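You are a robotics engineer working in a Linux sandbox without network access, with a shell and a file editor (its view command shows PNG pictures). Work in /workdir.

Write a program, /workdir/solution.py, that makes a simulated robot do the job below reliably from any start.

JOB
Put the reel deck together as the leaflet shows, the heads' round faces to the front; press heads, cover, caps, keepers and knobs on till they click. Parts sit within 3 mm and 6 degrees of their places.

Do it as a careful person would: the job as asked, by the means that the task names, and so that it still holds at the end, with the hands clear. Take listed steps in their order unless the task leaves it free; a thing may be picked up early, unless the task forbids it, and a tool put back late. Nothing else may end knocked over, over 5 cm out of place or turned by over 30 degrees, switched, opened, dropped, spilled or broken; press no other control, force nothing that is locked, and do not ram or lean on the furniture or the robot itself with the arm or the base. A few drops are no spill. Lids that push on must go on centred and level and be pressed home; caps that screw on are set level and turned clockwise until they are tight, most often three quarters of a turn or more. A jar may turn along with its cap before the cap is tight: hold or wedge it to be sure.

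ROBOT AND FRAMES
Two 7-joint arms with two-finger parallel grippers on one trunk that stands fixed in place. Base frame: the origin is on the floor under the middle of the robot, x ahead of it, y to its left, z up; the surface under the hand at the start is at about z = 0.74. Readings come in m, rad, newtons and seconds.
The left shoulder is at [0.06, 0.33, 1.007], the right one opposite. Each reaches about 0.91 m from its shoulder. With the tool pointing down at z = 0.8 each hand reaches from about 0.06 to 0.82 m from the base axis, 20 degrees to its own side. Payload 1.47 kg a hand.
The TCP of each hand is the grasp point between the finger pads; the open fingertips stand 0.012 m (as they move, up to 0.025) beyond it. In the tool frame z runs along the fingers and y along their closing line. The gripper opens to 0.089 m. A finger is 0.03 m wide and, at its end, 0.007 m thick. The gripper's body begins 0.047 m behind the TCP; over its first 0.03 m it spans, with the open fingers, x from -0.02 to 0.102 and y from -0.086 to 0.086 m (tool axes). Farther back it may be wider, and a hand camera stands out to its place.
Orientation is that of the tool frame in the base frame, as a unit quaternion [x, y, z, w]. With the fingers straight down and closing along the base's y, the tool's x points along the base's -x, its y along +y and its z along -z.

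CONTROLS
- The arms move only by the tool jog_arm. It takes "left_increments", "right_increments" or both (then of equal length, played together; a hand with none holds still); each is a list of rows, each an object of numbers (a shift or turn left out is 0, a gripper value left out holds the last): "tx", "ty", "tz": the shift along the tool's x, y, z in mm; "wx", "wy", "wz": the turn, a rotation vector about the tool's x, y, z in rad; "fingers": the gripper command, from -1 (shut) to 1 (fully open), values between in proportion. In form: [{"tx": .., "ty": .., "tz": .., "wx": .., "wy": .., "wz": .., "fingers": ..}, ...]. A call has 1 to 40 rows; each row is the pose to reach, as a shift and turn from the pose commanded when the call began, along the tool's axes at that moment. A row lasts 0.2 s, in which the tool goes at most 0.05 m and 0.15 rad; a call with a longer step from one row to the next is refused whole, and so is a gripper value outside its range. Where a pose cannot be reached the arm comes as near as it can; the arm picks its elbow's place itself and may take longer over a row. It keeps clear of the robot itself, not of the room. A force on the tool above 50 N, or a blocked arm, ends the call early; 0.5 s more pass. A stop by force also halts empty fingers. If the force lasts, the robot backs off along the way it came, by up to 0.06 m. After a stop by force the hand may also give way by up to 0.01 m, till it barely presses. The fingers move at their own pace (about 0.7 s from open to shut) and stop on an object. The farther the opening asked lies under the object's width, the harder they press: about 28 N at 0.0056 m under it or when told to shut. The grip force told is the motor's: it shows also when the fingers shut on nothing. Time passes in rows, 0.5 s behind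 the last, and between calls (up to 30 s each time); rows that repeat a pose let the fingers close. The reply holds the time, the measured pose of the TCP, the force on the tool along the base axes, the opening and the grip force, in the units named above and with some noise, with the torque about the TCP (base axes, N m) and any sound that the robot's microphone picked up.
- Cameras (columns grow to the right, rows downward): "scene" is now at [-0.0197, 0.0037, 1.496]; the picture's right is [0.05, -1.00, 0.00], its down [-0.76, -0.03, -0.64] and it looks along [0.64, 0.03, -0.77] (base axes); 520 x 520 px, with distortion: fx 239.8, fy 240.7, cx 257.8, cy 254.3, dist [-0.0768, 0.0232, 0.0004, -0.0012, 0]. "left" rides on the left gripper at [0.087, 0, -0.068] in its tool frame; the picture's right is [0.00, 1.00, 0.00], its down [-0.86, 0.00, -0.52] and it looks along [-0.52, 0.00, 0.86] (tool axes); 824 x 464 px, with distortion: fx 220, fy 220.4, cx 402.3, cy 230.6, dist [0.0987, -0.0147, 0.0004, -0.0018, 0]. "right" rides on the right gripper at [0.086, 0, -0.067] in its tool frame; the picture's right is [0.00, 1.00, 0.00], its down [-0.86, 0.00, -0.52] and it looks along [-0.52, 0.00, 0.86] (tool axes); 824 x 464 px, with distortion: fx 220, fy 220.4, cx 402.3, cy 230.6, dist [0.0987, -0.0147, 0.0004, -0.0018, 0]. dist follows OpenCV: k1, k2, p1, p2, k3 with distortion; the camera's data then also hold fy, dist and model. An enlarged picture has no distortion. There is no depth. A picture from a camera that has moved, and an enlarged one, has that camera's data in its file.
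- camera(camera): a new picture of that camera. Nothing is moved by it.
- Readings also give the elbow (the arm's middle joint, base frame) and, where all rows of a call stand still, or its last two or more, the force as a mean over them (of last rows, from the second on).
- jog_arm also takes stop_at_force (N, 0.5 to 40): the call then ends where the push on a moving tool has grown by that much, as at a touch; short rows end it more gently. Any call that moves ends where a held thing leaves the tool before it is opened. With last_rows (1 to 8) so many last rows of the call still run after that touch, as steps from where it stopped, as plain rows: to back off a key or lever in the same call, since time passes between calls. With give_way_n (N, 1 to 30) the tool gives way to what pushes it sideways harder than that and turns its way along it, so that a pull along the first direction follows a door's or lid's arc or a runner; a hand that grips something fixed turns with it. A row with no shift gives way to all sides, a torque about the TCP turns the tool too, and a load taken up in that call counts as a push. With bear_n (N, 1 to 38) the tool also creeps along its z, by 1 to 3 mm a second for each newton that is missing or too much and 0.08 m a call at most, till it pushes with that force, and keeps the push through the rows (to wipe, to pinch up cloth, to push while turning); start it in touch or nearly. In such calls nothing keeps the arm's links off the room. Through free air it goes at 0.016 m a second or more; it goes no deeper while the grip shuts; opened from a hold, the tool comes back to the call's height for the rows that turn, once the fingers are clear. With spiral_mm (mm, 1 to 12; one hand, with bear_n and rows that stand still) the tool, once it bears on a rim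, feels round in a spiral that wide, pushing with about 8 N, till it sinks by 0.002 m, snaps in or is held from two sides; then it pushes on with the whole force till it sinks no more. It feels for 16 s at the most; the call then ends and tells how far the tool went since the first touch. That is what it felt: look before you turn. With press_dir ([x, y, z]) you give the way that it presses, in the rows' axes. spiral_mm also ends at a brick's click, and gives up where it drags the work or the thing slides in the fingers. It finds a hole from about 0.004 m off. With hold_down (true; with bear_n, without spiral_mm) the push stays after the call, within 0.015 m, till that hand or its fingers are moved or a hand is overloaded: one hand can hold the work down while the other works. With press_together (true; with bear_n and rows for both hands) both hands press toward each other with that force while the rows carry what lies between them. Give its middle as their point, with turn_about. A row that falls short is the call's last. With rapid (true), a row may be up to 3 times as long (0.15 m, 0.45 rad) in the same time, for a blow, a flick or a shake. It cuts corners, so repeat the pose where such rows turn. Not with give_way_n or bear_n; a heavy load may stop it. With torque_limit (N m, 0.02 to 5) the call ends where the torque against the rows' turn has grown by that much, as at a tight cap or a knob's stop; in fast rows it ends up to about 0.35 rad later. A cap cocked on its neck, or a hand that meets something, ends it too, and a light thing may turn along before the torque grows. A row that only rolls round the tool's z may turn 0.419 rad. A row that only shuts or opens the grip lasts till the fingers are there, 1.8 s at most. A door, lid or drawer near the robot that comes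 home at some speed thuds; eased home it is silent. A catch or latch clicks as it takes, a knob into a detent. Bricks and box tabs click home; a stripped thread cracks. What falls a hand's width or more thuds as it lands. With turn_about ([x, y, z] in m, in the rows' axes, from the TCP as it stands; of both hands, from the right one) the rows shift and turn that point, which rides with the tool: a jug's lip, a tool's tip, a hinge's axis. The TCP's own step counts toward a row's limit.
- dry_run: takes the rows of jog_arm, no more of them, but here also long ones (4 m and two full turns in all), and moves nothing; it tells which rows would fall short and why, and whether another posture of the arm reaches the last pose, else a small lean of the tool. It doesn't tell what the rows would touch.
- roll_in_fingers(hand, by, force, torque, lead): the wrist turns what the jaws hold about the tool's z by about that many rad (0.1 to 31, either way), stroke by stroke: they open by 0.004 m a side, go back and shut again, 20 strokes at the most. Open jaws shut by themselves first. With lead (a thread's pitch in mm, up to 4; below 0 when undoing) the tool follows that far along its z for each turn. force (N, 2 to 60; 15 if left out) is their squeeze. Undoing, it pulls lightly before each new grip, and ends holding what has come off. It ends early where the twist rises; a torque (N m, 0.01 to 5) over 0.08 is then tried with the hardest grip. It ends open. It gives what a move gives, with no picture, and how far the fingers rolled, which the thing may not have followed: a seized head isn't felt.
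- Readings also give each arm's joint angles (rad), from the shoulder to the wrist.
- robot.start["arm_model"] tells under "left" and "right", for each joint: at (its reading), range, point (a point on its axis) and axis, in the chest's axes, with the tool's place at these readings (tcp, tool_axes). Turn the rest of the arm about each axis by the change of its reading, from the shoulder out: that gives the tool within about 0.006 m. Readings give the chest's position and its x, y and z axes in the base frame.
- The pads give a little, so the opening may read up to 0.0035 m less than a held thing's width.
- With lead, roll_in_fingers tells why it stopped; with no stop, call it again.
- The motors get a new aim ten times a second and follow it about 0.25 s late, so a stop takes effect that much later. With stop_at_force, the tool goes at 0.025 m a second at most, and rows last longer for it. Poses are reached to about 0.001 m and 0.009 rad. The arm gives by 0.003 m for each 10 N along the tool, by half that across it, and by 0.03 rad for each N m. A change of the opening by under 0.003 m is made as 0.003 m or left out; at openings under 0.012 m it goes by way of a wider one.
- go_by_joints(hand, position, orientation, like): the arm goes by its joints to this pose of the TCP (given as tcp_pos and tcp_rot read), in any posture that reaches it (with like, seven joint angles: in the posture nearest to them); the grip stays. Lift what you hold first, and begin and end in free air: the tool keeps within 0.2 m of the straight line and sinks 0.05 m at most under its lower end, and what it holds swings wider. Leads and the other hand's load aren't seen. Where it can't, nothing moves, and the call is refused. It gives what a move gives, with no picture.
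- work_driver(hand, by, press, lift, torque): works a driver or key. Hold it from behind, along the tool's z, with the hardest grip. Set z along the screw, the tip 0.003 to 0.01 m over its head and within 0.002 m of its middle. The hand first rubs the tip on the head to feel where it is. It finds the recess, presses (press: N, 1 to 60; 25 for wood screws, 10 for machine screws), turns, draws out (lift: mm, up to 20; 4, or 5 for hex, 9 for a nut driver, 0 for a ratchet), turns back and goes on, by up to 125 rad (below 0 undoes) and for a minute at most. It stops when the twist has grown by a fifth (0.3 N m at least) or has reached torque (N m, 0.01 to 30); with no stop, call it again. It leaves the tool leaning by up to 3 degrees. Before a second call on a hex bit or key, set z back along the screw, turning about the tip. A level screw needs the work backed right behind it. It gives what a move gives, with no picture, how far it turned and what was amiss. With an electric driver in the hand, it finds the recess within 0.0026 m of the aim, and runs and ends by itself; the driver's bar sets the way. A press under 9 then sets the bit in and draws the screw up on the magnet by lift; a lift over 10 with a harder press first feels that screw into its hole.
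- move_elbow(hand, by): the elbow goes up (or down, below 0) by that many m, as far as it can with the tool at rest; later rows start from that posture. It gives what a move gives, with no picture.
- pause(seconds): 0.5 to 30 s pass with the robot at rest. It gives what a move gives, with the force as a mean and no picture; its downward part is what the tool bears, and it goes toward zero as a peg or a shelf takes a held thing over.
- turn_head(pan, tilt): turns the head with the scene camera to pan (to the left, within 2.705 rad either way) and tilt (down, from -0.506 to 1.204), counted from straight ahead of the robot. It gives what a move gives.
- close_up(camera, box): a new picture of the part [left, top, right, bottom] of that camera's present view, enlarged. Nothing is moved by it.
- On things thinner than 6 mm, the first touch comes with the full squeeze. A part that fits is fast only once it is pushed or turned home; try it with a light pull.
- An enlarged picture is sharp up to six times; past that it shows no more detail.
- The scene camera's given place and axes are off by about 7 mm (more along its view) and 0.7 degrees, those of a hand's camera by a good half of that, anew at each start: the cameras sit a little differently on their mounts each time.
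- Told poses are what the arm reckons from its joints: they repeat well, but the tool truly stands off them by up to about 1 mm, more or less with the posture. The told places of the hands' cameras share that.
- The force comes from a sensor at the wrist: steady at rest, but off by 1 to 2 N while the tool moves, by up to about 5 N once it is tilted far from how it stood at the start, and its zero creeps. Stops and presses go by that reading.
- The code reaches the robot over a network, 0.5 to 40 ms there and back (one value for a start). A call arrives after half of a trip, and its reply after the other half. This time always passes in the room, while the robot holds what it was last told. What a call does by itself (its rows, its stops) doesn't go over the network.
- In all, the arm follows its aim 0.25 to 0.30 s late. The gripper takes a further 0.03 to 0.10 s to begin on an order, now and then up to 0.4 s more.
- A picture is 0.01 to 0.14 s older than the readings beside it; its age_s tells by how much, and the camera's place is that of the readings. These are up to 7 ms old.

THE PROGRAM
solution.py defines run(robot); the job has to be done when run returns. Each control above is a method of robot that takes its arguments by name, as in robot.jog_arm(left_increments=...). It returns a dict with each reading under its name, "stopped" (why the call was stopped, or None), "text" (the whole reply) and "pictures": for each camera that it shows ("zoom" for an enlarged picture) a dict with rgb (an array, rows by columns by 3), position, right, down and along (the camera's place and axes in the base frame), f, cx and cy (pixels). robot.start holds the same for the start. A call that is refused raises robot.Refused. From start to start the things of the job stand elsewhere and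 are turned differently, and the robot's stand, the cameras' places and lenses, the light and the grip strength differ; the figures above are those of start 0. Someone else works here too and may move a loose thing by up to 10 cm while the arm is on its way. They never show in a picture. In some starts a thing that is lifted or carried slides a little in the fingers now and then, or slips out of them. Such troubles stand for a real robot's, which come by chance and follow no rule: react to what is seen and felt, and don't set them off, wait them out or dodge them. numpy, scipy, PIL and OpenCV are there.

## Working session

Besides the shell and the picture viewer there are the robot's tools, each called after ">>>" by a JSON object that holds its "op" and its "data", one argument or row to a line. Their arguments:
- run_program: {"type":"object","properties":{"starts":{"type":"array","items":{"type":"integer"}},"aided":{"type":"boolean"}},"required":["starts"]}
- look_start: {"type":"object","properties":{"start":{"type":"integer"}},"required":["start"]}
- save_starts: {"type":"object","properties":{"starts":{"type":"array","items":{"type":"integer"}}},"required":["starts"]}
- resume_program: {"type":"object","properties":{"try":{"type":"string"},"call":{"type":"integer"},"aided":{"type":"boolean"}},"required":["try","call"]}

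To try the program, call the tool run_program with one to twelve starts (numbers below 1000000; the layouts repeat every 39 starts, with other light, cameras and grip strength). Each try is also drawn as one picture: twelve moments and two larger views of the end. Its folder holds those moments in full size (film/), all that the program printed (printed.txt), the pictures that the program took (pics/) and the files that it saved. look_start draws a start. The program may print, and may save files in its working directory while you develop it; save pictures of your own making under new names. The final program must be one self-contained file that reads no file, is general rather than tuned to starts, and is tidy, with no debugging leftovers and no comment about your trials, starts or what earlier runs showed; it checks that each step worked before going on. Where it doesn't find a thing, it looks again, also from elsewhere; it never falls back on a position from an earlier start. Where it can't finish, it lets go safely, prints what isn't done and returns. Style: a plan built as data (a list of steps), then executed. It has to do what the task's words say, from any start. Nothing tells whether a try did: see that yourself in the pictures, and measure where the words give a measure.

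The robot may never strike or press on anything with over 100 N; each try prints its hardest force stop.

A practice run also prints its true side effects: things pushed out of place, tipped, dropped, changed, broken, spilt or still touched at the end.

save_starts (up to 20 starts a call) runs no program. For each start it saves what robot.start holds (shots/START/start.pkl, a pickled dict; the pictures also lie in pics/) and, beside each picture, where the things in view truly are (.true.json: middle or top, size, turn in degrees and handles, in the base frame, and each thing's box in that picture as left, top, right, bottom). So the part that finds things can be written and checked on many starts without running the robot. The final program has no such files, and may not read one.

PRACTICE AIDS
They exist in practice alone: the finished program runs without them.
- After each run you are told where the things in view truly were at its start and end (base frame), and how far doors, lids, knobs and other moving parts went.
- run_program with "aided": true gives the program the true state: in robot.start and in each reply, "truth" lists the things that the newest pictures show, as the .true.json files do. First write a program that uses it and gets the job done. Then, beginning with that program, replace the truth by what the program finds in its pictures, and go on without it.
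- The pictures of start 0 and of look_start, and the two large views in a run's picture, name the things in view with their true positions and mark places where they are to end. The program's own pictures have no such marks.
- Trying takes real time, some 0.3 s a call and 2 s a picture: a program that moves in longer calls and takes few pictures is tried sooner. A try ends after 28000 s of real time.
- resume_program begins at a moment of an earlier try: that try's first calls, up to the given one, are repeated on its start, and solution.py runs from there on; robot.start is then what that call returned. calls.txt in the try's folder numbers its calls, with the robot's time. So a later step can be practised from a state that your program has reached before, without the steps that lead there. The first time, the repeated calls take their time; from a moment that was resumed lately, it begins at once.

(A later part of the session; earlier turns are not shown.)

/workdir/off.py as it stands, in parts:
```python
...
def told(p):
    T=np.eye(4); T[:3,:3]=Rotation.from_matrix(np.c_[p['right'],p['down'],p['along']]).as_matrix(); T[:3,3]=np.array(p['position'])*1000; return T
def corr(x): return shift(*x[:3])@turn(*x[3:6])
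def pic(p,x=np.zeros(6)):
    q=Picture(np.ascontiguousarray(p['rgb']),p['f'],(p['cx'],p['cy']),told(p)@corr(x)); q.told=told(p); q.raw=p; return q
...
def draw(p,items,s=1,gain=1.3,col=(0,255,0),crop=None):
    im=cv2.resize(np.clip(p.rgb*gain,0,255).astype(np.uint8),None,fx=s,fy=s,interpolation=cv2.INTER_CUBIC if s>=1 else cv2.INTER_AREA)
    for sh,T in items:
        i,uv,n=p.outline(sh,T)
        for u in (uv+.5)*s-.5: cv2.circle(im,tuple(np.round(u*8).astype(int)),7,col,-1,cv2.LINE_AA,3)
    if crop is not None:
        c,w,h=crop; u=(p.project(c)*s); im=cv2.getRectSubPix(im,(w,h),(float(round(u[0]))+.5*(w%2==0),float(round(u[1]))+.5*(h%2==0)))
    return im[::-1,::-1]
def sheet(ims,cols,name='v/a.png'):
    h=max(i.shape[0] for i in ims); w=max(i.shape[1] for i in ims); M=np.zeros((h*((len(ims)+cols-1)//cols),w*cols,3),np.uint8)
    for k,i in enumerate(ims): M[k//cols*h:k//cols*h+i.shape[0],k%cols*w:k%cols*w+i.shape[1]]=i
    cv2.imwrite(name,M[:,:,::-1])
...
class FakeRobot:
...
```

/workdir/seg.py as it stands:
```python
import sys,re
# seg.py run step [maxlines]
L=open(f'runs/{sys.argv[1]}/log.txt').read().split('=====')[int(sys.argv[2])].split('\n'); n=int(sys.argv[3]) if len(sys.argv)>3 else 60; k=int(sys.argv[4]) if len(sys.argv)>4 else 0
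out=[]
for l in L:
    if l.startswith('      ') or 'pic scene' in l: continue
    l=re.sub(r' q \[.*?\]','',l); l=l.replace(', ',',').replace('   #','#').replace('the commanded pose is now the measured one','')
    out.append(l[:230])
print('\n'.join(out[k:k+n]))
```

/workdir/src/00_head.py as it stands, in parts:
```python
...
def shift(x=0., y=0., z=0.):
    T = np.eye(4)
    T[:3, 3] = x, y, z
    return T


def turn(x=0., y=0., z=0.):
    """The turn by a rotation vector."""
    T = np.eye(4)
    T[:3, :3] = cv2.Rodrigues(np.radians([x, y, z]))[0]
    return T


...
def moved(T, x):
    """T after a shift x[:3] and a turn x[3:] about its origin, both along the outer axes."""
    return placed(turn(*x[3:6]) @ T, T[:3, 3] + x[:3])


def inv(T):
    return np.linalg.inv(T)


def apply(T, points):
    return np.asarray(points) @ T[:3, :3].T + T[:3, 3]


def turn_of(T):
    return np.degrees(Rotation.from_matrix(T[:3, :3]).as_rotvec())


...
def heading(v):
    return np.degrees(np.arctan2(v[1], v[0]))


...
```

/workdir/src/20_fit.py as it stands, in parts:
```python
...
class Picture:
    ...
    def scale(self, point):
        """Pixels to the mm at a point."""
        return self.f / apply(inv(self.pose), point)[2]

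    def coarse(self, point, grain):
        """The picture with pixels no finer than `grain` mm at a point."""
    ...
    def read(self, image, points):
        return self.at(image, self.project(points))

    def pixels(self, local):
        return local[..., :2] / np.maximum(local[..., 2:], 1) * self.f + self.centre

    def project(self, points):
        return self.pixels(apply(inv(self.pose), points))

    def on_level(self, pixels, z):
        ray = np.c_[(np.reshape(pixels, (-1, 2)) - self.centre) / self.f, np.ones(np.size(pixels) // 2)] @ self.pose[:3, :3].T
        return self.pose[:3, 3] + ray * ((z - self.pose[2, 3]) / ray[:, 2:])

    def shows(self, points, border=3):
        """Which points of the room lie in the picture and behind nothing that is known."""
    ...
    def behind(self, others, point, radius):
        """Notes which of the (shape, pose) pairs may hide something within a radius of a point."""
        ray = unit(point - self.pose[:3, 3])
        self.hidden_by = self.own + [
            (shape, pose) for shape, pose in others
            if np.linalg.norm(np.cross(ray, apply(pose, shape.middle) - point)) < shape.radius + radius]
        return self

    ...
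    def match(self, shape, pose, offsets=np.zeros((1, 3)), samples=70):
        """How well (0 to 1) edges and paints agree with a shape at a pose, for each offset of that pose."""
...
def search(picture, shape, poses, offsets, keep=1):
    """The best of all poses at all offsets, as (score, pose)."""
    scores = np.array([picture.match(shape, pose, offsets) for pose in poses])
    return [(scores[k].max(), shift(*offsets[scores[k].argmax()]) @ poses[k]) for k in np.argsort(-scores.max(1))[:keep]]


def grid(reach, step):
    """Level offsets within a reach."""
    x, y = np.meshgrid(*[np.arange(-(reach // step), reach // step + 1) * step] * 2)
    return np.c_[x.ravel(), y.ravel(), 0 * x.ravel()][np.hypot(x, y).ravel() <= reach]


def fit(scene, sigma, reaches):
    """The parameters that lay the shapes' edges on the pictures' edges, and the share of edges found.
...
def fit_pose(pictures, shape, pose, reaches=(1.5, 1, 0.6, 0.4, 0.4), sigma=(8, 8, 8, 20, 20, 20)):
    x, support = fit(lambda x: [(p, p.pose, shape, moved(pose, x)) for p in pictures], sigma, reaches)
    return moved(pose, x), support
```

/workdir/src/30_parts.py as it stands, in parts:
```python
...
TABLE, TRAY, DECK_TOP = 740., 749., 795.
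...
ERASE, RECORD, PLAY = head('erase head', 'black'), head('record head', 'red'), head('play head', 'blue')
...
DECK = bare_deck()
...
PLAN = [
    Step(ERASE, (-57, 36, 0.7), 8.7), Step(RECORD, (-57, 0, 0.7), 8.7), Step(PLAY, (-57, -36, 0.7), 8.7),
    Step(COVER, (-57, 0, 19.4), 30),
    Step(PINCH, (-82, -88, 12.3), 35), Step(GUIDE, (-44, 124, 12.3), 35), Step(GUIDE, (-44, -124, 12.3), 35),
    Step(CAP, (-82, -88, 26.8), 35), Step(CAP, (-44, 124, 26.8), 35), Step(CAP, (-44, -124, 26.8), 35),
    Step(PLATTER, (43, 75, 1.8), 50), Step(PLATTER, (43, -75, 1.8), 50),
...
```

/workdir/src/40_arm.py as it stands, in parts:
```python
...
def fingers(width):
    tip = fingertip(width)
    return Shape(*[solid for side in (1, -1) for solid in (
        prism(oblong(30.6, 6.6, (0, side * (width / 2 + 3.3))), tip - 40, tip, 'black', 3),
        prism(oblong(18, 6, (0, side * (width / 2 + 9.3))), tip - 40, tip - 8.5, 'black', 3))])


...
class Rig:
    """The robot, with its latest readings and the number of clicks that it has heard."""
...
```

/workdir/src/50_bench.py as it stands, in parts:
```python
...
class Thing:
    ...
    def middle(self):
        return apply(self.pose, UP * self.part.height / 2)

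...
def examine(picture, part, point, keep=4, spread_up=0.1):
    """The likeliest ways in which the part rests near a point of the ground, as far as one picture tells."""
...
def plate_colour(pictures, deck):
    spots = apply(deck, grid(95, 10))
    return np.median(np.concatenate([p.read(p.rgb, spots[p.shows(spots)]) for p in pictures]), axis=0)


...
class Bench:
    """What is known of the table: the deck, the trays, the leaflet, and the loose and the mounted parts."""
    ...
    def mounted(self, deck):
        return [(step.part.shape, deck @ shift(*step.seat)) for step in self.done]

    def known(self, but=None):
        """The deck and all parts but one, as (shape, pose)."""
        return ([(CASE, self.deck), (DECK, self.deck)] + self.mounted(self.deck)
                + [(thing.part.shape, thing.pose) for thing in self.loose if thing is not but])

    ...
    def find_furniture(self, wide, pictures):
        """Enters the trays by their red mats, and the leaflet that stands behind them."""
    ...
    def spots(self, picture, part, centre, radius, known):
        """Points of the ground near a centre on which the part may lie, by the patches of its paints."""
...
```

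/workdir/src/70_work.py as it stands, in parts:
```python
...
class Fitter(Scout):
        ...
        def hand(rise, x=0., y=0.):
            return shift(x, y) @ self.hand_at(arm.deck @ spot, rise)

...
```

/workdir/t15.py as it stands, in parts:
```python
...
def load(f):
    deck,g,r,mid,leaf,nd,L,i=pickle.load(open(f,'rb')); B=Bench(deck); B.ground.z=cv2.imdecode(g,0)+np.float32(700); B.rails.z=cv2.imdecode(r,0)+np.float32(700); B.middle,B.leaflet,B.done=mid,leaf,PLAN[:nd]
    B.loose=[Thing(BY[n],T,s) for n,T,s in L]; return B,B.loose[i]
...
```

View /workdir/v/a.png

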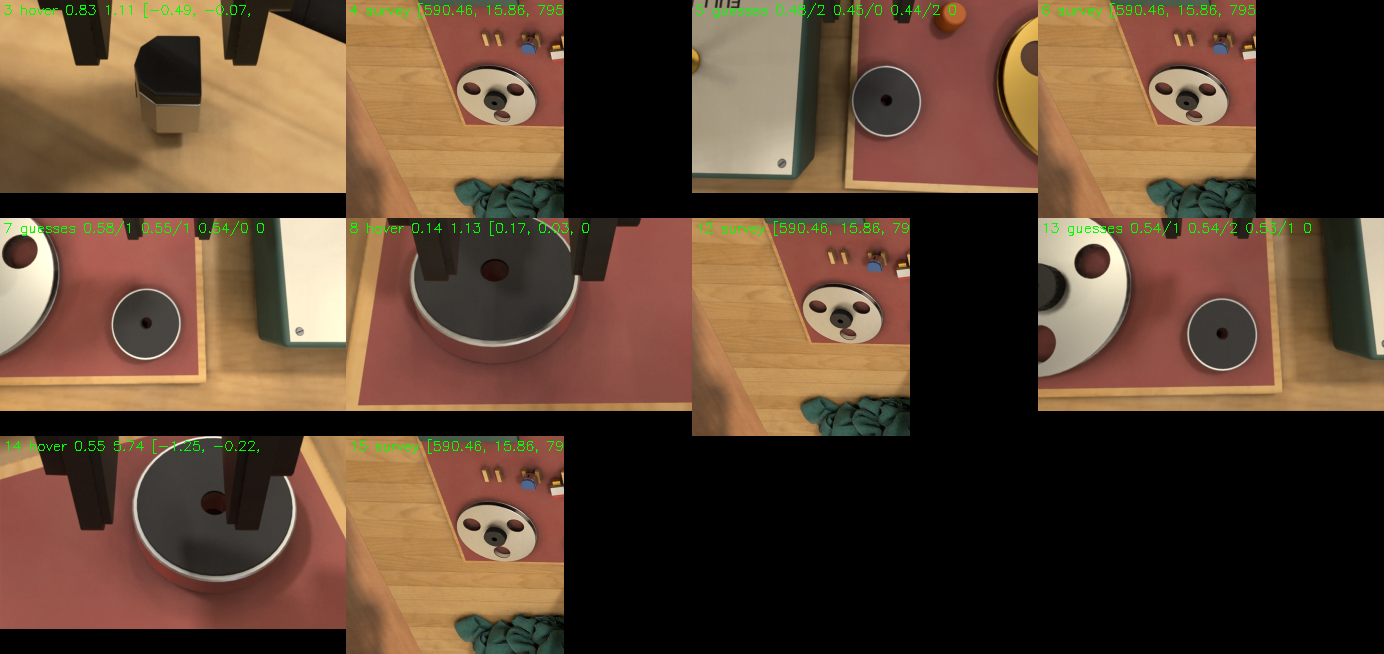

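```bash
cd /workdir; cat > rr.py <<'E'
# helpers: pictures of a run with calibration from its log
exec(open('off.py').read())
import re,time
def log(*a): pass
def runpics(run):
    L=open(f'runs/{run}/log.txt').read().split('\n'); fs=sorted(glob.glob(f'runs/{run}/pics/*_zoom.png'),key=lambda f:int(f.split('/')[-1].split('_')[0]))
    out=[]; k=-1; st=0; fix={}; hand={}; wid={}
    for i,l in enumerate(L):
        if l.startswith('====='): st+=1
        m=re.match(r'cal (\w+) (\[.*\])',l) or re.match(r'(scene) (\[.*\])',l)
        if m and m[1] not in fix: fix[m[1]]=moved(np.eye(4),np.array(eval(m[2])))
        m=re.match(r'   #\d+ [\d.]+ \w+ (\w) .* w([\d.]+) q',l)
        if m: wid[m[1]]=float(m[2])
        m=re.match(r'   #\d+ pic (\w+)',l)
        if m:
            k+=1; out.append(dict(file=fs[k],cam=m[1],step=st,next=L[i+1],after=L[i+1:i+40],width=wid.get(m[1][0])))
    return out,fix,L
MOUNT={}
def getpic(d,fix,white=None,start=None):
    p=json.load(open(d['file'][:-3]+'json')); p['rgb']=cv2.imread(d['file'])[:,:,::-1]; q=pic(p); q.pose=q.told@fix[d['cam']]
    if d['cam']!='scene':
        if (start,d['cam']) not in MOUNT: MOUNT[start,d['cam']]=[a for a in Rig(FakeRobot(start)).arms if a.side==d['cam']][0].mount
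        q.hand=q.told@inv(MOUNT[start,d['cam']]); q.own=[(fingers(d['width']),q.hand)]; q.hidden_by=list(q.own)
    if white is not None: q.white=np.float32(white)
    return q
def deck0(L):
    x=np.array(eval(re.match(r'survey (\[.*?\])',[l for l in L if l.startswith('survey')][0])[1])); return shift(*x[:3])@turn(*x[3:])
E
cat > t16.py <<'E'
exec(open('rr.py').read())
D,fix,L=runpics('015_start0'); deck=deck0(L)
sc=[d for d in D if d['cam']=='scene']; wide=getpic(sc[0],fix); white=plate_colour([wide],deck); wide.white=np.float32(white)
tiles=[getpic(d,fix,white) for d in sc[9:17]]
B=Bench(deck); B.find_furniture(wide,tiles); print(B.tiles,B.middle)
sheet([t.rgb for t in (tiles[2],tiles[4])],2)
for k in (2,4):
    p=tiles[k]; pts=B.spots(p,ERASE,B.tiles[k],230,B.known()); print(k,pts.round())
    c=np.array([419,6,740.]); print(p.project(c)); print([(round(t.score,2),round(t.tilt),t.middle.round()) for t in examine(p.behind(B.known(),c,20),ERASE,c,3)])
E
python t16.py; grep -A18 "^survey" runs/015_start0/log.txt | sed -n '20,40p'
```

```text
[[ 475.46  445.86  749.  ]
 [ 710.46  445.86  749.  ]
 [ 475.46  175.86  749.  ]
 [ 710.46  175.86  749.  ]
 [ 475.46 -144.14  749.  ]
 [ 710.46 -144.14  749.  ]
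 [ 475.46 -414.14  749.  ]
 [ 710.46 -414.14  749.  ]] [568.15   7.54 749.  ]
2 [[509. 294. 749.]
 [488. 327. 749.]
 [462. 223. 749.]
 [617. 332. 749.]
 [489. 150. 795.]
 [519. 150. 795.]
 [560. 149. 795.]]
[534.93 318.85]
[(np.float64(0.61), 1, array([423.,   5., 754.])), (np.float64(0.0), 1, array([422.,   5., 754.])), (np.float64(0.0), 91, array([424.,   3., 749.]))]
4 [[ 552. -237.  749.]
 [ 435. -281.  749.]
 [ 636. -296.  749.]
 [ 520. -275.  749.]
 [ 597. -320.  749.]
 [ 559. -121.  795.]
 [ 525. -122.  795.]
 [ 429. -303.  749.]
 [ 487. -122.  795.]]
[-24.17 300.29]
[]
--
survey [590.46, 15.86, 795.0, -0.01, -0.0, -0.01] 
      reel platter 0.90 t1 [655. 219. 755.] 
      reel platter 0.90 t0 [ 688. -220.  755.] 
      empty reel 0.79 t0 [ 654. -356.  760.] 
      head cover 0.74 t3 [ 450. -349.  760.] 
      full reel 0.74 t0 [643. 370. 760.] 
      roller cap 0.86 t1 [498. 332. 755.] 
      reel keeper 0.85 t4 [589. 270. 758.] 
      pinch roller 0.85 t0 [477. 231. 756.] 
      reel keeper 0.84 t4 [ 572. -187.  758.] 
      guide roller 0.83 t1 [484. 416. 756.] 
      roller cap 0.83 t1 [524. 384. 755.] 
      black knob 0.75 t2 [513. 295. 758.] 
      black knob 0.73 t2 [433. 452. 758.] 
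      play head 0.71 t1 [ 536. -278.  763.] 
      roller cap 0.69 t1 [521. 449. 755.] 
      record head 0.67 t91 [ 551. -240.  758.] 
      guide roller 0.61 t33 [637. 459. 752.] 
      erase head 0.51 t1 [651. 202. 763.]
--
```

View /workdir/v/a.png

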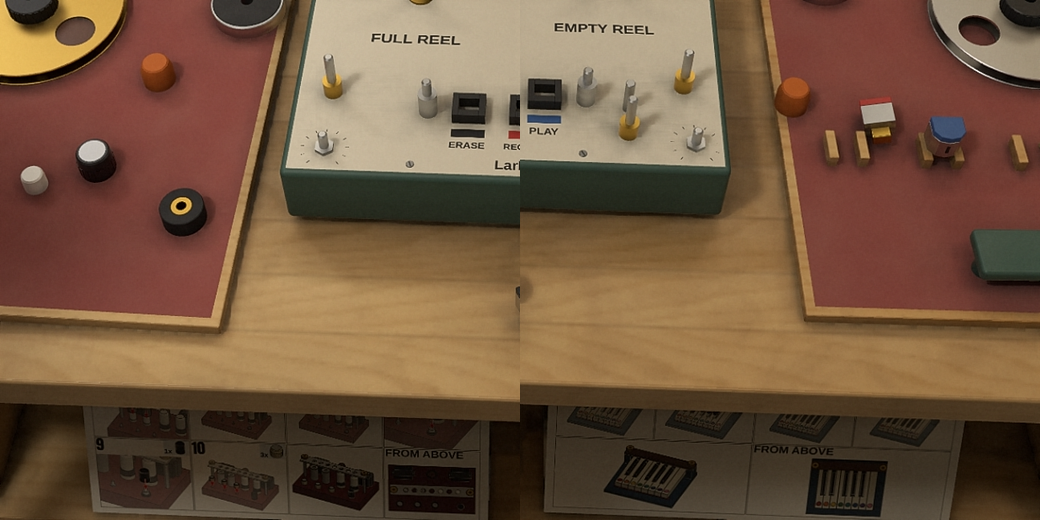

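```bash
cd /workdir; python seg.py 015_start23 1 400 | grep -B2 "SETBACK" | cut -c1-130 | head -24; python pp.py 015_start23 1 guesses,study,hover 0.45 0,1,2,3,4,5,6,7,8,9,10,11,12,13,14,15
```

```text
#56 131.9 jog r  [593.4,-481.5,798.7] F [-0.4,-0.2,-0.3] w20.0 
#57 134.2 jog r  [593.6,-481.8,941.3] F [-0.2,-0.1,0.5] w0.0 heard: thud | stopped in row 5 (right hand): the held thing left the 
SETBACK stopped in row 5 (right hand): the held thing left the tool; 
--
at grasp [0.22,0.02,-0.06]
#81 203.6 jog r  [588.3,-513.0,779.6] F [-0.2,-1.0,0.4] w22.8 
SETBACK the erase head is not properly between the fingers
--
at grasp [0.42,-0.17,0.23]
#110 298.8 jog r  [589.4,-516.1,779.6] F [0.1,-1.4,0.3] w22.8 
SETBACK the erase head is not properly between the fingers
--
at grasp [0.02,0.22,-0.12]
#139 389.5 jog r  [589.7,-518.4,777.5] F [-0.1,-1.2,0.2] w22.8 
SETBACK the erase head is not properly between the fingers
--
at grasp [0.18,-0.08,-0.01]
#163 470.0 jog r  [590.0,-513.7,779.7] F [-0.3,-0.9,0.4] w22.8 
SETBACK the erase head is not properly between the fingers
--
#188 pic right
guesses 0.32/91 0.32/89 0.29/90 0.28/90 0.27/90 0.26/88
SETBACK the erase head is not where it was seen
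0 057_zoom.png; 1 061_zoom.png; 2 065_zoom.png; 3 088_zoom.png; 4 091_zoom.png; 5 095_zoom.png; 6 115_zoom.png; 7 118_zoom.png; 8 124_zoom.png; 9 128_zoom.png; 10 147_zoom.png; 11 150_zoom.png; 12 156_zoom.png; 13 160_zoom.png; 14 179_zoom.png; 15 182_zoom.png; 
```

View /workdir/v/a.png

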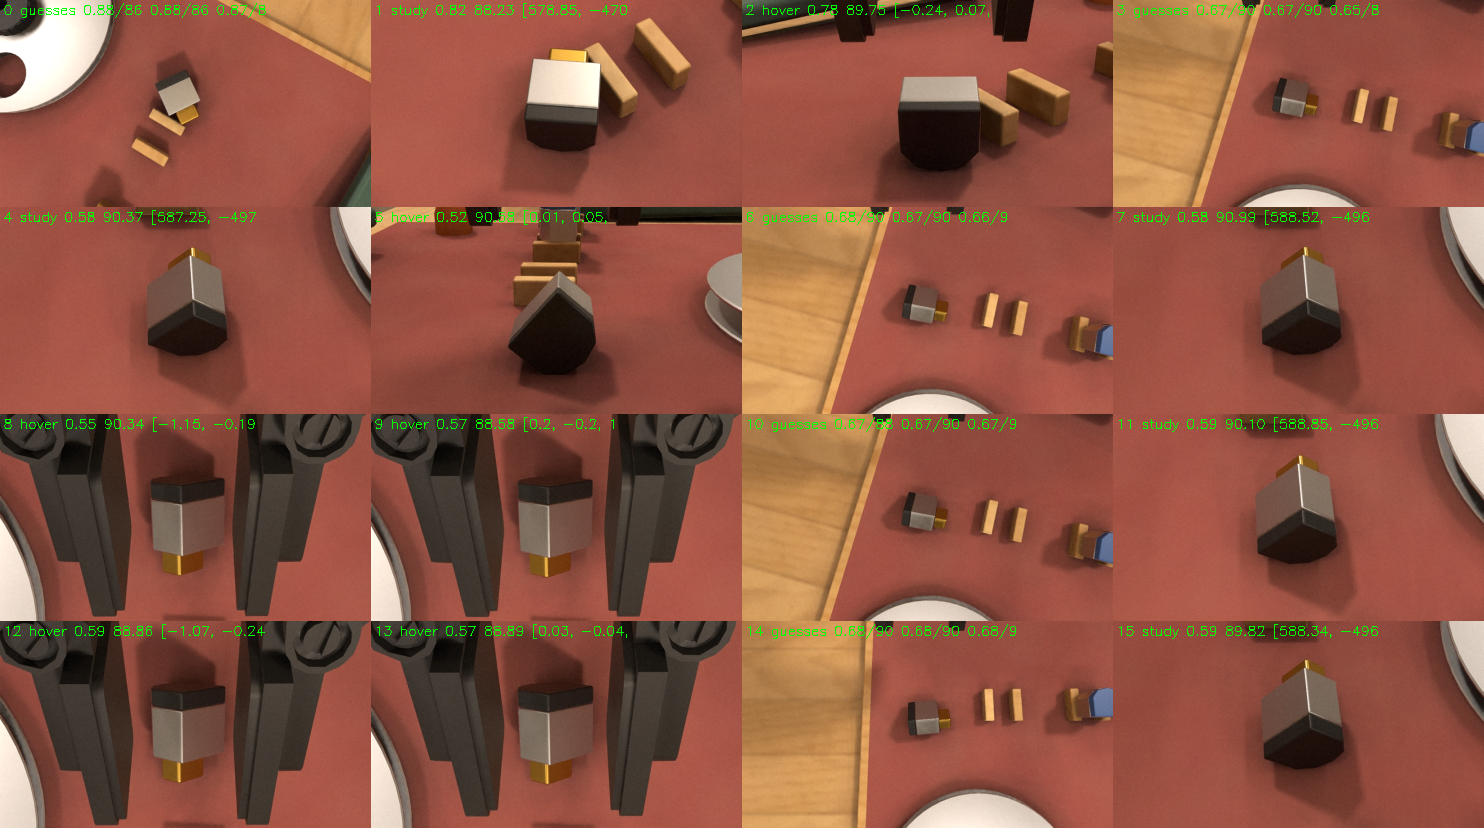

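```bash
cd /workdir
cat > t17.py <<'E'
exec(open('rr.py').read())
from scipy.optimize import least_squares
def calib(pictures,deck):
    t0=time.time()
    seen = [search(picture.coarse(deck[:3, 3], 2), DECK, [deck], grid(30, 2))[0][1] for picture in pictures]
    deck = shift(*np.mean(seen, axis=0)[:2, 3], DECK_TOP) @ turn(z=heading(deck[:, 0]))
    sigma=np.array((6, 6, 6, 1, 1, 1, 6, 6, 0.02, 0.03, 0.03, 1))
    x, support = fit(lambda x: [(p, p.told @ moved(np.eye(4), x), DECK, moved(deck, x[6:])) for p in pictures], sigma, (10, 8, 6, 5, 4, 3))
    t1=time.time()
    fits=[fit_pose([p],DECK,moved(deck,x[6:]),(3,2,1.5,1,.7,.5,.5),(2,2,2,.5,.5,.5)) for p in pictures]
    marks=np.array([(a,b,c) for a in (-90,0,60) for b in (-120,0,120) for c in (0,30)])
    goals=[p.project(apply(T,marks)) for p,(T,s) in zip(pictures,fits)]
    def res(x):
        return np.concatenate([x/sigma]+[(p.pixels(apply(inv(p.told@moved(np.eye(4),x))@moved(deck,x[6:]),marks))-g).ravel()/p.scale(deck[:3,3])/2 for p,g in zip(pictures,goals)])
    r=least_squares(res,x); y=r.x
    print('old',x[:6],'new',y[:6],'deck',pz(moved(deck,y[6:]))[[0,1,5]],'sup',np.array([s for T,s in fits]),'rms %.2f'%(2*r.fun[12:].std()),'%.1f %.1f'%(t1-t0,time.time()-t1))
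    return y
def pz(T): return np.r_[T[:3, 3], turn_of(T)]
for run,s in (('015_start9',9),('015_start13',13)):
    D,fix,L=runpics(run); deck=deck0(L)
    for i,d in enumerate(D):
        if d['next'].startswith('cal '):
            P=[getpic(e,{d['cam']:np.eye(4)},start=s) for e in D[i-4:i+1]]
            B=Bench(deck); B.done=PLAN[:max(0,d['step']-1)]
            w=plate_colour(P,deck)
            for p in P: p.behind(B.mounted(deck),deck[:3,3],200).white=np.float32(w)
            print(run,d['cam'],d['step'],end=' '); calib(P,deck)
E
python t17.py
```

```text
015_start9 left 0 old [-0.98 -0.15 -5.99  0.11  0.3  -0.07] new [-0.92 -0.24 -5.96  0.08  0.26  0.04] deck [597.53   4.51  -1.48] sup [0.54 0.47 0.58 0.52 0.52] rms 0.25 0.6 0.3
015_start9 right 0 old [ 0.92  4.71 -1.38 -0.15  0.01  0.22] new [ 0.89  4.41 -1.38 -0.22  0.03  0.14] deck [598.09   4.85  -1.41] sup [0.52 0.48 0.56 0.52 0.5 ] rms 0.15 0.6 0.3
015_start9 left 18 old [-1.21  0.49 -5.06 -0.04  0.13  0.24] new [-1.9   1.27 -5.35  0.05  0.26  0.31] deck [598.41   4.61  -1.73] sup [0.54 0.63 0.53 0.46 0.43] rms 0.73 0.5 0.3
015_start9 left 18 old [-1.21  0.44 -4.98 -0.09  0.12  0.17] new [-1.94  1.46 -5.32  0.09  0.25  0.35] deck [598.31   4.53  -1.76] sup [0.57 0.63 0.53 0.49 0.43] rms 0.82 0.5 0.3
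015_start9 left 18 old [-1.46 -0.06 -5.12 -0.19  0.17  0.42] new [-2.1   1.12 -5.45  0.02  0.28  0.38] deck [598.4    4.53  -1.78] sup [0.57 0.62 0.54 0.5  0.43] rms 0.74 0.5 0.4
015_start9 left 18 old [-1.48 -0.11 -5.48 -0.25  0.21  0.33] new [-2.17  1.29 -5.38  0.03  0.3   0.35] deck [598.33   4.46  -1.75] sup [0.58 0.6  0.53 0.5  0.43] rms 0.79 0.5 0.3
015_start9 left 18 old [-1.52  0.43 -5.11 -0.09  0.19  0.27] new [-2.05  1.41 -5.29  0.06  0.29  0.33] deck [598.42   4.52  -1.72] sup [0.57 0.64 0.53 0.47 0.43] rms 0.75 0.5 0.3
015_start13 left 0 old [-0.37 -0.99 -1.78 -0.07 -0.39 -0.13] new [-0.6  -0.38 -1.62  0.05 -0.37 -0.14] deck [ 659.63 -100.97   -0.36] sup [0.5  0.46 0.53 0.5  0.54] rms 0.46 0.5 0.3
015_start13 right 0 old [ 1.38  2.52  1.38 -0.52  0.1  -0.87] new [ 1.28  2.76  1.36 -0.45  0.05 -0.51] deck [659.92 -98.83  -0.09] sup [0.57 0.51 0.62 0.57 0.55] rms 0.37 0.5 0.3
015_start13 left 18 old [-1.17  0.59 -1.76  0.15 -0.34  0.04] new [-1.82  0.82 -1.91  0.21 -0.24  0.06] deck [ 660.62 -100.85   -0.43] sup [0.67 0.41 0.34 0.58 0.53] rms 0.69 0.5 0.4
015_start13 right 18 old [ 0.83  2.3   0.19 -0.57  0.1  -0.34] new [ 1.65  3.17  0.52 -0.4  -0.05 -0.3 ] deck [661.88 -98.32  -0.33] sup [0.44 0.56 0.49 0.8  0.52] rms 0.61 0.6 0.3
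015_start13 right 18 old [-2.22  0.66  0.52 -0.75  0.41  0.12] new [-1.55  1.33  1.24 -0.64  0.34 -0.14] deck [660.71 -98.51  -0.33] sup [0.55 0.47 0.63 0.73 0.48] rms 0.76 0.6 0.4
015_start13 right 18 old [-1.45  2.04  0.81 -0.45  0.25 -0.01] new [-1.55  1.57  1.21 -0.61  0.37 -0.23] deck [660.82 -98.63  -0.26] sup [0.59 0.48 0.64 0.78 0.48] rms 0.73 0.6 0.4
015_start13 right 18 old [-2.26  2.03  0.78 -0.46  0.39  0.21] new [-1.97  1.6   1.2  -0.6   0.43 -0.08] deck [660.76 -98.54  -0.37] sup [0.5  0.5  0.62 0.73 0.48] rms 0.71 0.6 0.4
```

```bash
cd /workdir; cat > t18.py <<'E'
exec(open('rr.py').read())
def pz(T): return np.r_[T[:3, 3], turn_of(T)]
def scenery(done):
    return [(DECK,np.eye(4))]+[(s.part.shape,shift(*s.seat)) for s in done]
def seat_fit(p,deck,step,done):
    seat=apply(deck,step.seat); mounted=[(s.part.shape,deck@shift(*s.seat)) for s in done]
    p.behind(mounted,seat,150)
    offs=grid(8,.7)
    sc=p.coarse(seat,.8).match(DECK,deck,offs,300)
    k=sc.argmax(); d=shift(*offs[k])@deck
    top=np.r_[step.seat[:2],step.entry]; c=apply(d,top)
    x,sup=fit(lambda x:[(p,p.pose,DECK,moved(d@shift(*top),x)@shift(*-top))],(1.5,1.5,1.5,.4,.4,.4),(1.5,1,.6,.4,.4))
    T=moved(d@shift(*top),x)@shift(*-top)
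    pin=p.on_level(p.project(apply(T,top)),c[2])[0]
    return offs[k],sc[k],sc[len(sc)//2],x,sup,pin-apply(deck,top),T
ims=[]
for run,s,decks in (('015_start9',9,{'left':(597.53,4.51,-1.48),'right':(598.09,4.85,-1.41)}),('015_start13',13,{'left':(659.63,-100.97,-.36),'right':(659.92,-98.83,-.09)})):
    D,fix,L=runpics(run); last=None;n=0
    fix=dict(fix,**({'left':corr([-0.92,-0.24,-5.96,0.08,0.26,0.04]),'right':corr([0.89,4.41,-1.38,-0.22,0.03,0.14])} if s==9 else {'left':corr([-0.6,-0.38,-1.62,0.05,-0.37,-0.14]),'right':corr([1.28,2.76,1.36,-0.45,0.05,-0.51])}))
    W={}
    for side in decks:
        i=[i for i,d in enumerate(D) if d['next'].startswith('cal '+side)][0]; x,y,a=decks[side]; decks[side]=shift(x,y,795)@turn(z=a)
        W[side]=plate_colour([getpic(e,fix,start=s) for e in D[i-4:i+1]],decks[side])
    for d in D:
        if d['next'].startswith('load'):
            n=n+1 if last==d['step'] else 0; last=d['step']
            if n>1 and d['step']<18 or n>7: continue
            step=PLAN[d['step']-1]; deck=decks[d['cam']]; p=getpic(d,fix,W[d['cam']],s)
            lp=deck@shift(*step.seat[:2],step.entry+12)
            if step.part.round: lp[:2,3]=p.hand[:2,3]+p.hand[:2,2]*(lp[2,3]+step.part.height/2-p.hand[2,3])/p.hand[2,2]
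            p.own.append((step.part.shape,lp)); t0=time.time()
            o,sc,sc0,x,sup,pin,T=seat_fit(p,deck,step,PLAN[:d['step']-1])
            print(s,d['step'],step.part.name,d['cam'][0],'search',o[:2],'%.2f %.2f'%(sc,sc0),'fit',x,'%.2f'%sup,'pin',pin[:2],'%.1fs'%(time.time()-t0))
            if d['step'] in (6,9,13,18) and n in (0,4): ims.append(draw(p,[(DECK,T)],.6))
sheet(ims[:12],3)
E
python t18.py
```

```text
9 1 erase head r search [0. 0.] 0.84 0.84 fit [-0.29 -0.44  0.29 -0.09  0.06  0.02] 0.77 pin [-0.28 -0.24] 0.1s
9 1 erase head r search [-0.7  0. ] 0.85 0.84 fit [ 0.27 -0.4   0.27 -0.11 -0.01  0.07] 0.79 pin [-0.42 -0.22] 0.1s
9 2 record head r search [0. 0.] 0.86 0.86 fit [-0.19 -0.59  0.46 -0.08 -0.02  0.03] 0.77 pin [-0.18 -0.28] 0.1s
9 2 record head r search [0. 0.] 0.86 0.86 fit [-0.11 -0.42  0.41 -0.09  0.    0.04] 0.77 pin [-0.1  -0.14] 0.1s
9 3 play head r search [ 0.  -0.7] 0.86 0.85 fit [ 0.18  0.77  0.35 -0.03 -0.11  0.01] 0.77 pin [ 0.17 -0.17] 0.1s
9 3 play head r search [0. 0.] 0.84 0.84 fit [ 0.15  0.07  0.12 -0.03 -0.14 -0.  ] 0.77 pin [ 0.15 -0.02] 0.1s
9 4 head cover r search [0.  0.7] 0.74 0.74 fit [ 0.02 -0.53  0.05 -0.05  0.01 -0.04] 0.59 pin [0.02 0.13] 0.1s
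9 4 head cover r search [0. 0.] 0.76 0.76 fit [-0.19 -0.03  0.25 -0.06  0.03 -0.04] 0.59 pin [-0.2 -0.2] 0.1s
9 5 pinch roller l search [0.7 0. ] 0.74 0.73 fit [ 0.03 -0.16 -0.43  0.1  -0.2   0.07] 0.58 pin [ 0.36 -0.25] 0.1s
9 6 guide roller l search [-0.7  0. ] 0.77 0.76 fit [-0.19  0.26 -0.58 -0.16  0.07  0.01] 0.60 pin [-0.41  0.12] 0.1s
9 6 guide roller l search [-0.7  0. ] 0.77 0.76 fit [-0.35  0.14 -0.45 -0.14  0.07  0.03] 0.60 pin [-0.69  0.03] 0.1s
9 7 guide roller l search [0.7 0. ] 0.77 0.75 fit [-0.14 -0.08 -0.66  0.12 -0.05 -0.11] 0.66 pin [ 1.06 -0.23] 0.1s
9 8 roller cap l search [0.7 0. ] 0.72 0.69 fit [ 0.07 -0.02  0.2  -0.02  0.03 -0.04] 0.69 pin [ 0.72 -0.18] 0.1s
9 9 roller cap l search [-0.7  0. ] 0.71 0.69 fit [-0.18  0.09 -0.19 -0.05 -0.12 -0.1 ] 0.53 pin [-0.95  0.23] 0.1s
9 9 roller cap l search [-0.7  0.7] 0.73 0.71 fit [-0.06 -0.66 -0.13 -0.04 -0.09 -0.07] 0.50 pin [-0.81  0.14] 0.1s
9 10 roller cap l search [ 2.1 -0.7] 0.64 0.62 fit [-0.36  0.9   0.36 -0.05 -0.04  0.03] 0.26 pin [1.62 0.42] 0.1s
9 11 reel platter l search [0.  0.7] 0.78 0.75 fit [-0.73  0.26 -0.31 -0.09 -0.07 -0.01] 0.68 pin [-0.48  0.89] 0.1s
9 11 reel platter l search [0. 0.] 0.75 0.75 fit [-0.67  0.54 -0.38 -0.11 -0.09 -0.01] 0.65 pin [-0.35  0.45] 0.1s
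9 12 reel platter r search [0.  0.7] 0.84 0.83 fit [ 0.55 -0.31 -0.49 -0.02 -0.03 -0.05] 0.74 pin [0.19 0.49] 0.1s
9 13 full reel l search [0. 0.] 0.71 0.71 fit [-0.74  0.32 -0.09  0.1   0.01  0.05] 0.65 pin [-0.68  0.3 ] 0.1s
9 13 full reel l search [0. 0.] 0.73 0.73 fit [-0.7   0.31 -0.14  0.1   0.    0.06] 0.65 pin [-0.6   0.28] 0.1s
9 14 empty reel r search [0.7 0. ] 0.78 0.77 fit [-0.29  0.32 -0.41 -0.    0.02  0.  ] 0.90 pin [0.15 0.4 ] 0.1s
9 15 reel keeper l search [0.  0.7] 0.65 0.64 fit [-0.48 -0.12 -0.19 -0.09 -0.02 -0.01] 0.70 pin [-0.33  0.53] 0.1s
9 15 reel keeper l search [0.  1.4] 0.62 0.62 fit [-0.55 -0.67 -0.11 -0.07 -0.04 -0.01] 0.67 pin [-0.47  0.7 ] 0.1s
9 16 reel keeper r search [0. 0.] 0.80 0.80 fit [ 0.29  0.16 -0.34  0.06 -0.02 -0.03] 0.83 pin [0.05 0.23] 0.1s
9 17 black knob l search [0. 0.] 0.75 0.75 fit [-0.05 -0.39 -0.07 -0.03 -0.01  0.  ] 0.62 pin [ 0.  -0.4] 0.1s
9 17 black knob l search [-0.7  0. ] 0.80 0.79 fit [ 0.44 -0.26 -0.58 -0.01 -0.02  0.01] 0.68 pin [ 0.2  -0.39] 0.1s
9 18 black knob l search [ 0.  -0.7] 0.69 0.68 fit [ 0.59  0.14 -0.4  -0.03 -0.08 -0.01] 0.58 pin [ 0.75 -0.28] 0.1s
9 18 black knob l search [0.7 0. ] 0.65 0.63 fit [-0.15 -0.35 -0.39 -0.01 -0.09 -0.04] 0.49 pin [ 0.71 -0.06] 0.1s
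9 18 black knob l search [ 0.  -0.7] 0.66 0.66 fit [ 0.58  0.09 -0.4  -0.05 -0.08 -0.04] 0.52 pin [ 0.75 -0.31] 0.1s
9 18 black knob l search [ 0.  -0.7] 0.65 0.65 fit [ 0.52  0.06 -0.62 -0.03 -0.09 -0.03] 0.52 pin [ 0.78 -0.19] 0.1s
9 18 black knob l search [ 7.7 -0.7] 0.49 0.43 fit [-0.16  0.3  -0.17 -0.02 -0.02 -0.02] 0.17 pin [ 7.62 -0.31] 0.1s
9 18 black knob l search [ 1.4 -0.7] 0.47 0.40 fit [-0.17  0.39 -0.33  0.06  0.01 -0.  ] 0.27 pin [ 1.41 -0.13] 0.1s
9 18 black knob l search [1.4 0. ] 0.50 0.44 fit [-0.15 -0.38 -0.05  0.07 -0.   -0.  ] 0.31 pin [ 1.28 -0.35] 0.1s
9 18 black knob l search [1.4 0. ] 0.43 0.38 fit [-0.19 -0.44  0.06  0.06 -0.01  0.01] 0.35 pin [ 1.18 -0.47] 0.1s
13 1 erase head r search [0. 0.] 0.75 0.75 fit [-0.15  0.08  0.32  0.14 -0.08  0.02] 0.68 pin [-0.15 -0.15] 0.1s
13 1 erase head r search [ 0.  -0.7] 0.76 0.76 fit [-0.13  0.63  0.17  0.1  -0.09  0.06] 0.66 pin [-0.13 -0.2 ] 0.1s
13 2 record head r search [0. 0.] 0.84 0.84 fit [-0.1  -0.09  0.02  0.15 -0.11 -0.01] 0.76 pin [-0.1 -0.1] 0.1s
13 2 record head r search [ 0.  -0.7] 0.81 0.80 fit [-0.39  0.23  0.06  0.07 -0.09  0.03] 0.72 pin [-0.39 -0.51] 0.1s
13 3 play head r search [0.7 0. ] 0.75 0.75 fit [-0.43 -0.54  0.3  -0.    0.21  0.05] 0.69 pin [ 0.27 -0.33] 0.1s
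13 4 head cover r search [ 0.  -1.4] 0.80 0.77 fit [ 0.33  0.73  0.27  0.12  0.21 -0.04] 0.67 pin [ 0.33 -0.47] 0.1s
13 4 head cover r search [ 0.  -0.7] 0.80 0.78 fit [ 0.26  0.16  0.23  0.1   0.25 -0.01] 0.68 pin [ 0.26 -0.38] 0.1s
13 5 pinch roller r search [0.7 0. ] 0.65 0.65 fit [-0.3  -0.1  -0.25  0.01 -0.19 -0.15] 0.51 pin [ 0.57 -0.06] 0.1s
13 5 pinch roller r search [0. 0.] 0.65 0.65 fit [ 0.18 -0.2  -0.04  0.02 -0.17 -0.12] 0.48 pin [ 0.21 -0.19] 0.1s
13 6 guide roller l search [-0.7  0. ] 0.75 0.75 fit [-0.26  0.35 -0.6  -0.1   0.04  0.03] 0.57 pin [-0.48  0.22] 0.1s
13 7 guide roller r search [0. 0.] 0.77 0.77 fit [ 0.06 -0.03 -0.31  0.15 -0.03 -0.14] 0.67 pin [ 0.29 -0.09] 0.1s
13 7 guide roller r search [0. 0.] 0.75 0.75 fit [ 0.08 -0.25 -0.31  0.15 -0.02 -0.15] 0.63 pin [ 0.32 -0.32] 0.1s
13 8 roller cap r search [ 0.7 -0.7] 0.75 0.71 fit [-0.11  0.01 -0.17  0.09 -0.02 -0.02] 0.46 pin [ 0.53 -0.8 ] 0.1s
13 8 roller cap r search [ 0.7 -0.7] 0.75 0.72 fit [-0.12  0.15 -0.06  0.08 -0.03 -0.03] 0.47 pin [ 0.55 -0.6 ] 0.1s
13 9 roller cap l search [-0.7  0. ] 0.80 0.79 fit [ 0.27 -0.11 -0.69 -0.04  0.04  0.06] 0.61 pin [-0.91 -0.39] 0.1s
13 10 roller cap l search [ 2.8 -0.7] 0.91 0.87 fit [ 0.2   0.72 -0.04  0.03 -0.04  0.06] 0.52 pin [3.02 0.01] 0.1s
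13 11 reel platter l search [ 1.4 -0.7] 0.84 0.83 fit [ 0.    0.15  0.06  0.01 -0.    0.  ] 0.91 pin [ 1.38 -0.55] 0.1s
13 12 reel platter r search [ 0.7 -0.7] 0.82 0.80 fit [-0.35  0.38 -0.25  0.06  0.12 -0.03] 0.69 pin [ 0.55 -0.37] 0.1s
13 13 full reel l search [0.7 0.7] 0.71 0.68 fit [-0.35  0.11  0.04  0.02  0.03 -0.06] 0.47 pin [0.33 0.83] 0.1s
13 14 empty reel r search [ 2.1 -2.8] 0.55 0.50 fit [-0.08 -0.12 -0.31 -0.01 -0.06 -0.  ] 0.21 pin [ 2.23 -2.97] 0.1s
13 15 reel keeper l search [0.  0.7] 0.74 0.72 fit [-0.23 -0.42 -0.21  0.03 -0.02  0.04] 0.67 pin [-0.13  0.22] 0.1s
13 16 reel keeper r search [ 1.4 -0.7] 0.62 0.62 fit [-0.83  0.59 -0.15  0.16 -0.08  0.03] 0.62 pin [ 0.68 -0.15] 0.1s
13 16 reel keeper r search [ 0.7 -0.7] 0.62 0.60 fit [-0.3   0.69 -0.15  0.17 -0.08  0.03] 0.57 pin [ 0.52 -0.04] 0.1s
13 17 black knob l search [0.7 0. ] 0.69 0.68 fit [ 0.82 -0.41 -0.17  0.01 -0.01 -0.01] 0.46 pin [ 1.43 -0.43] 0.1s
13 17 black knob l search [1.4 0. ] 0.67 0.63 fit [ 0.41 -0.5  -0.36  0.01 -0.01 -0.04] 0.50 pin [ 1.62 -0.55] 0.1s
13 18 black knob l search [0. 0.] 0.72 0.72 fit [ 0.08 -0.02 -0.04 -0.01 -0.03  0.07] 0.68 pin [ 0.08 -0.04] 0.1s
13 18 black knob l search [0. 0.] 0.80 0.80 fit [-0.14  0.04 -0.07 -0.   -0.02  0.08] 0.78 pin [-0.13  0.  ] 0.1s
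13 18 black knob l search [ 2.1 -0.7] 0.74 0.74 fit [ 0.63  0.5   0.07 -0.   -0.05  0.07] 0.52 pin [ 2.72 -0.16] 0.1s
13 18 black knob l search [-0.7  0. ] 0.69 0.68 fit [-0.29  0.17 -0.11  0.01 -0.    0.07] 0.62 pin [-0.98  0.12] 0.1s
13 18 black knob l search [0.7 0. ] 0.77 0.77 fit [-0.46  0.05  0.02 -0.01 -0.01  0.09] 0.73 pin [0.23 0.06] 0.1s
13 18 black knob l search [0. 0.] 0.70 0.70 fit [-0.12  0.06 -0.03 -0.01 -0.02  0.07] 0.66 pin [-0.11  0.05] 0.1s
13 18 black knob r search [ 0.7 -0.7] 0.73 0.71 fit [-0.07  0.54 -0.25 -0.05  0.09  0.01] 0.55 pin [ 0.53 -0.33] 0.1s
13 18 black knob r search [ 0.7 -0.7] 0.75 0.71 fit [-0.09  0.41 -0.25 -0.02  0.1  -0.01] 0.55 pin [ 0.5  -0.47] 0.1s
```

View /workdir/v/a.png

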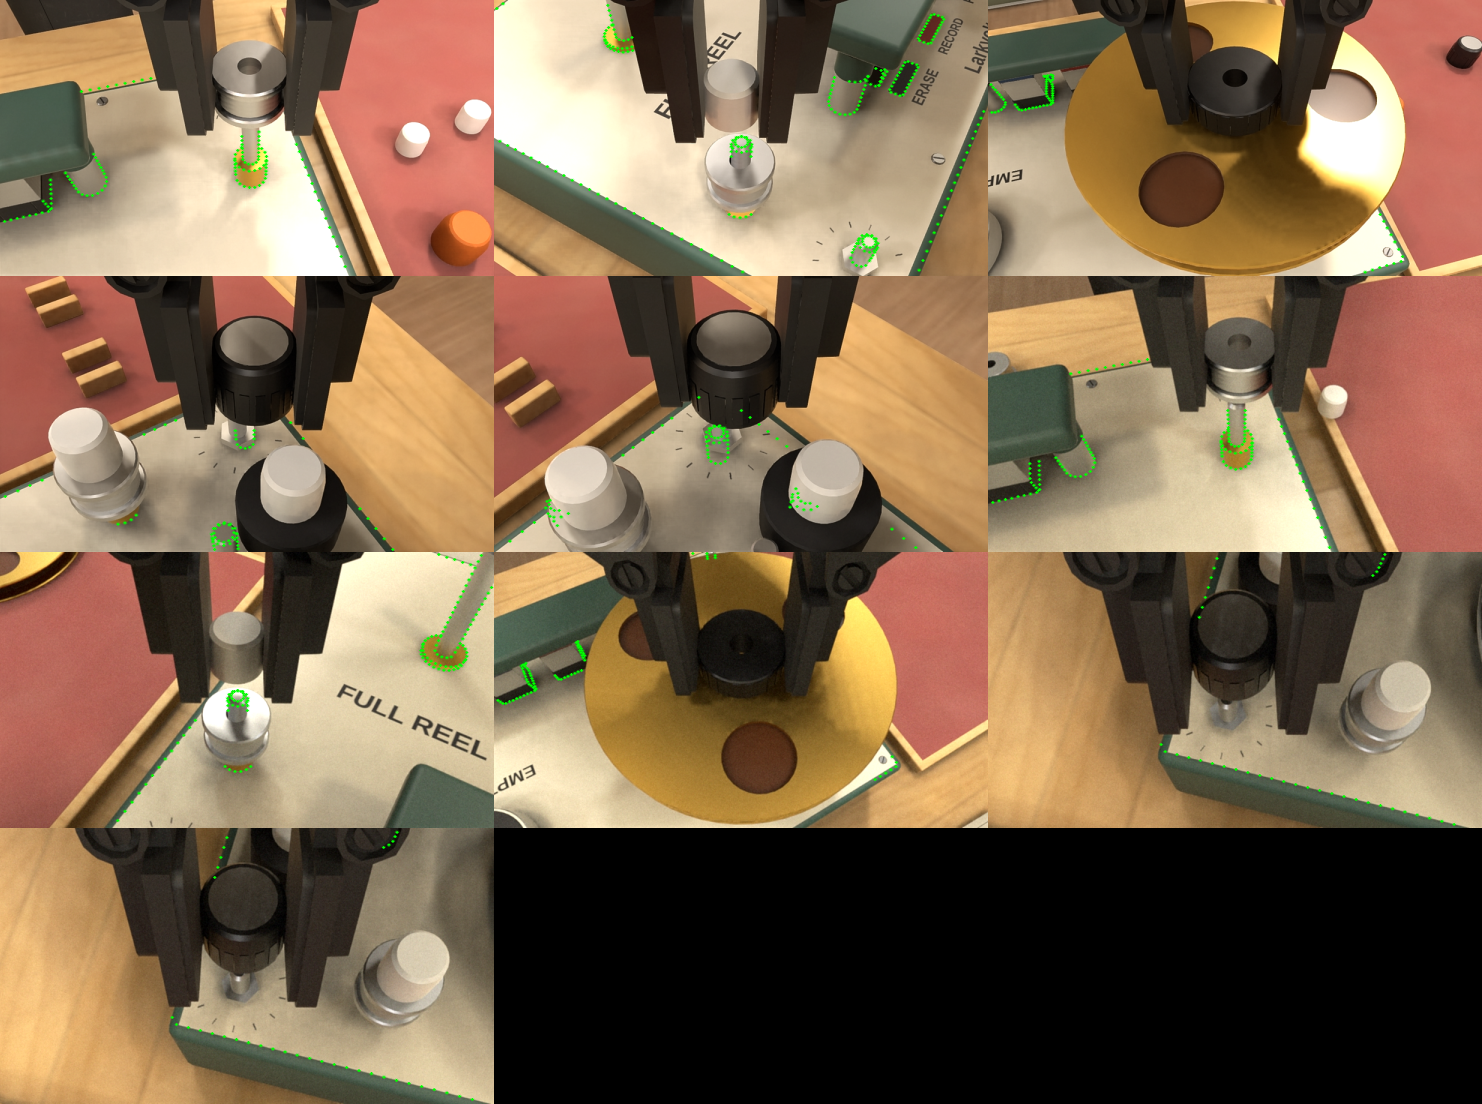

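```bash
cd /workdir; cat > t19.py <<'E'
exec(open('rr.py').read())
def pz(T): return np.r_[T[:3, 3], turn_of(T)]
ims=[]
for run,s,decks in (('015_start9',9,{'left':(597.53,4.51,-1.48),'right':(598.09,4.85,-1.41)}),('015_start13',13,{'left':(659.63,-100.97,-.36),'right':(659.92,-98.83,-.09)})):
    D,fix,L=runpics(run)
    for side in ('right',):
        i=[i for i,d in enumerate(D) if d['next'].startswith('cal '+side)][0]; x,y,a=decks[side]; deck=shift(x,y,795)@turn(z=a)
        for e in D[i-4:i+1]:
            p=getpic(e,fix,start=s); T,sup=fit_pose([p],DECK,deck,(3,2,1.5,1,.7,.5,.5),(2,2,2,.5,.5,.5))
            for yy in (124,-124):
                c=apply(T,(-89,yy,8))
                if p.shows(c[None],15)[0]: ims.append(draw(p,[(DECK,T)],5,crop=(c,240,240)))
sheet(ims[:24],6)
E
python t19.py
```

```text
(no output)
```

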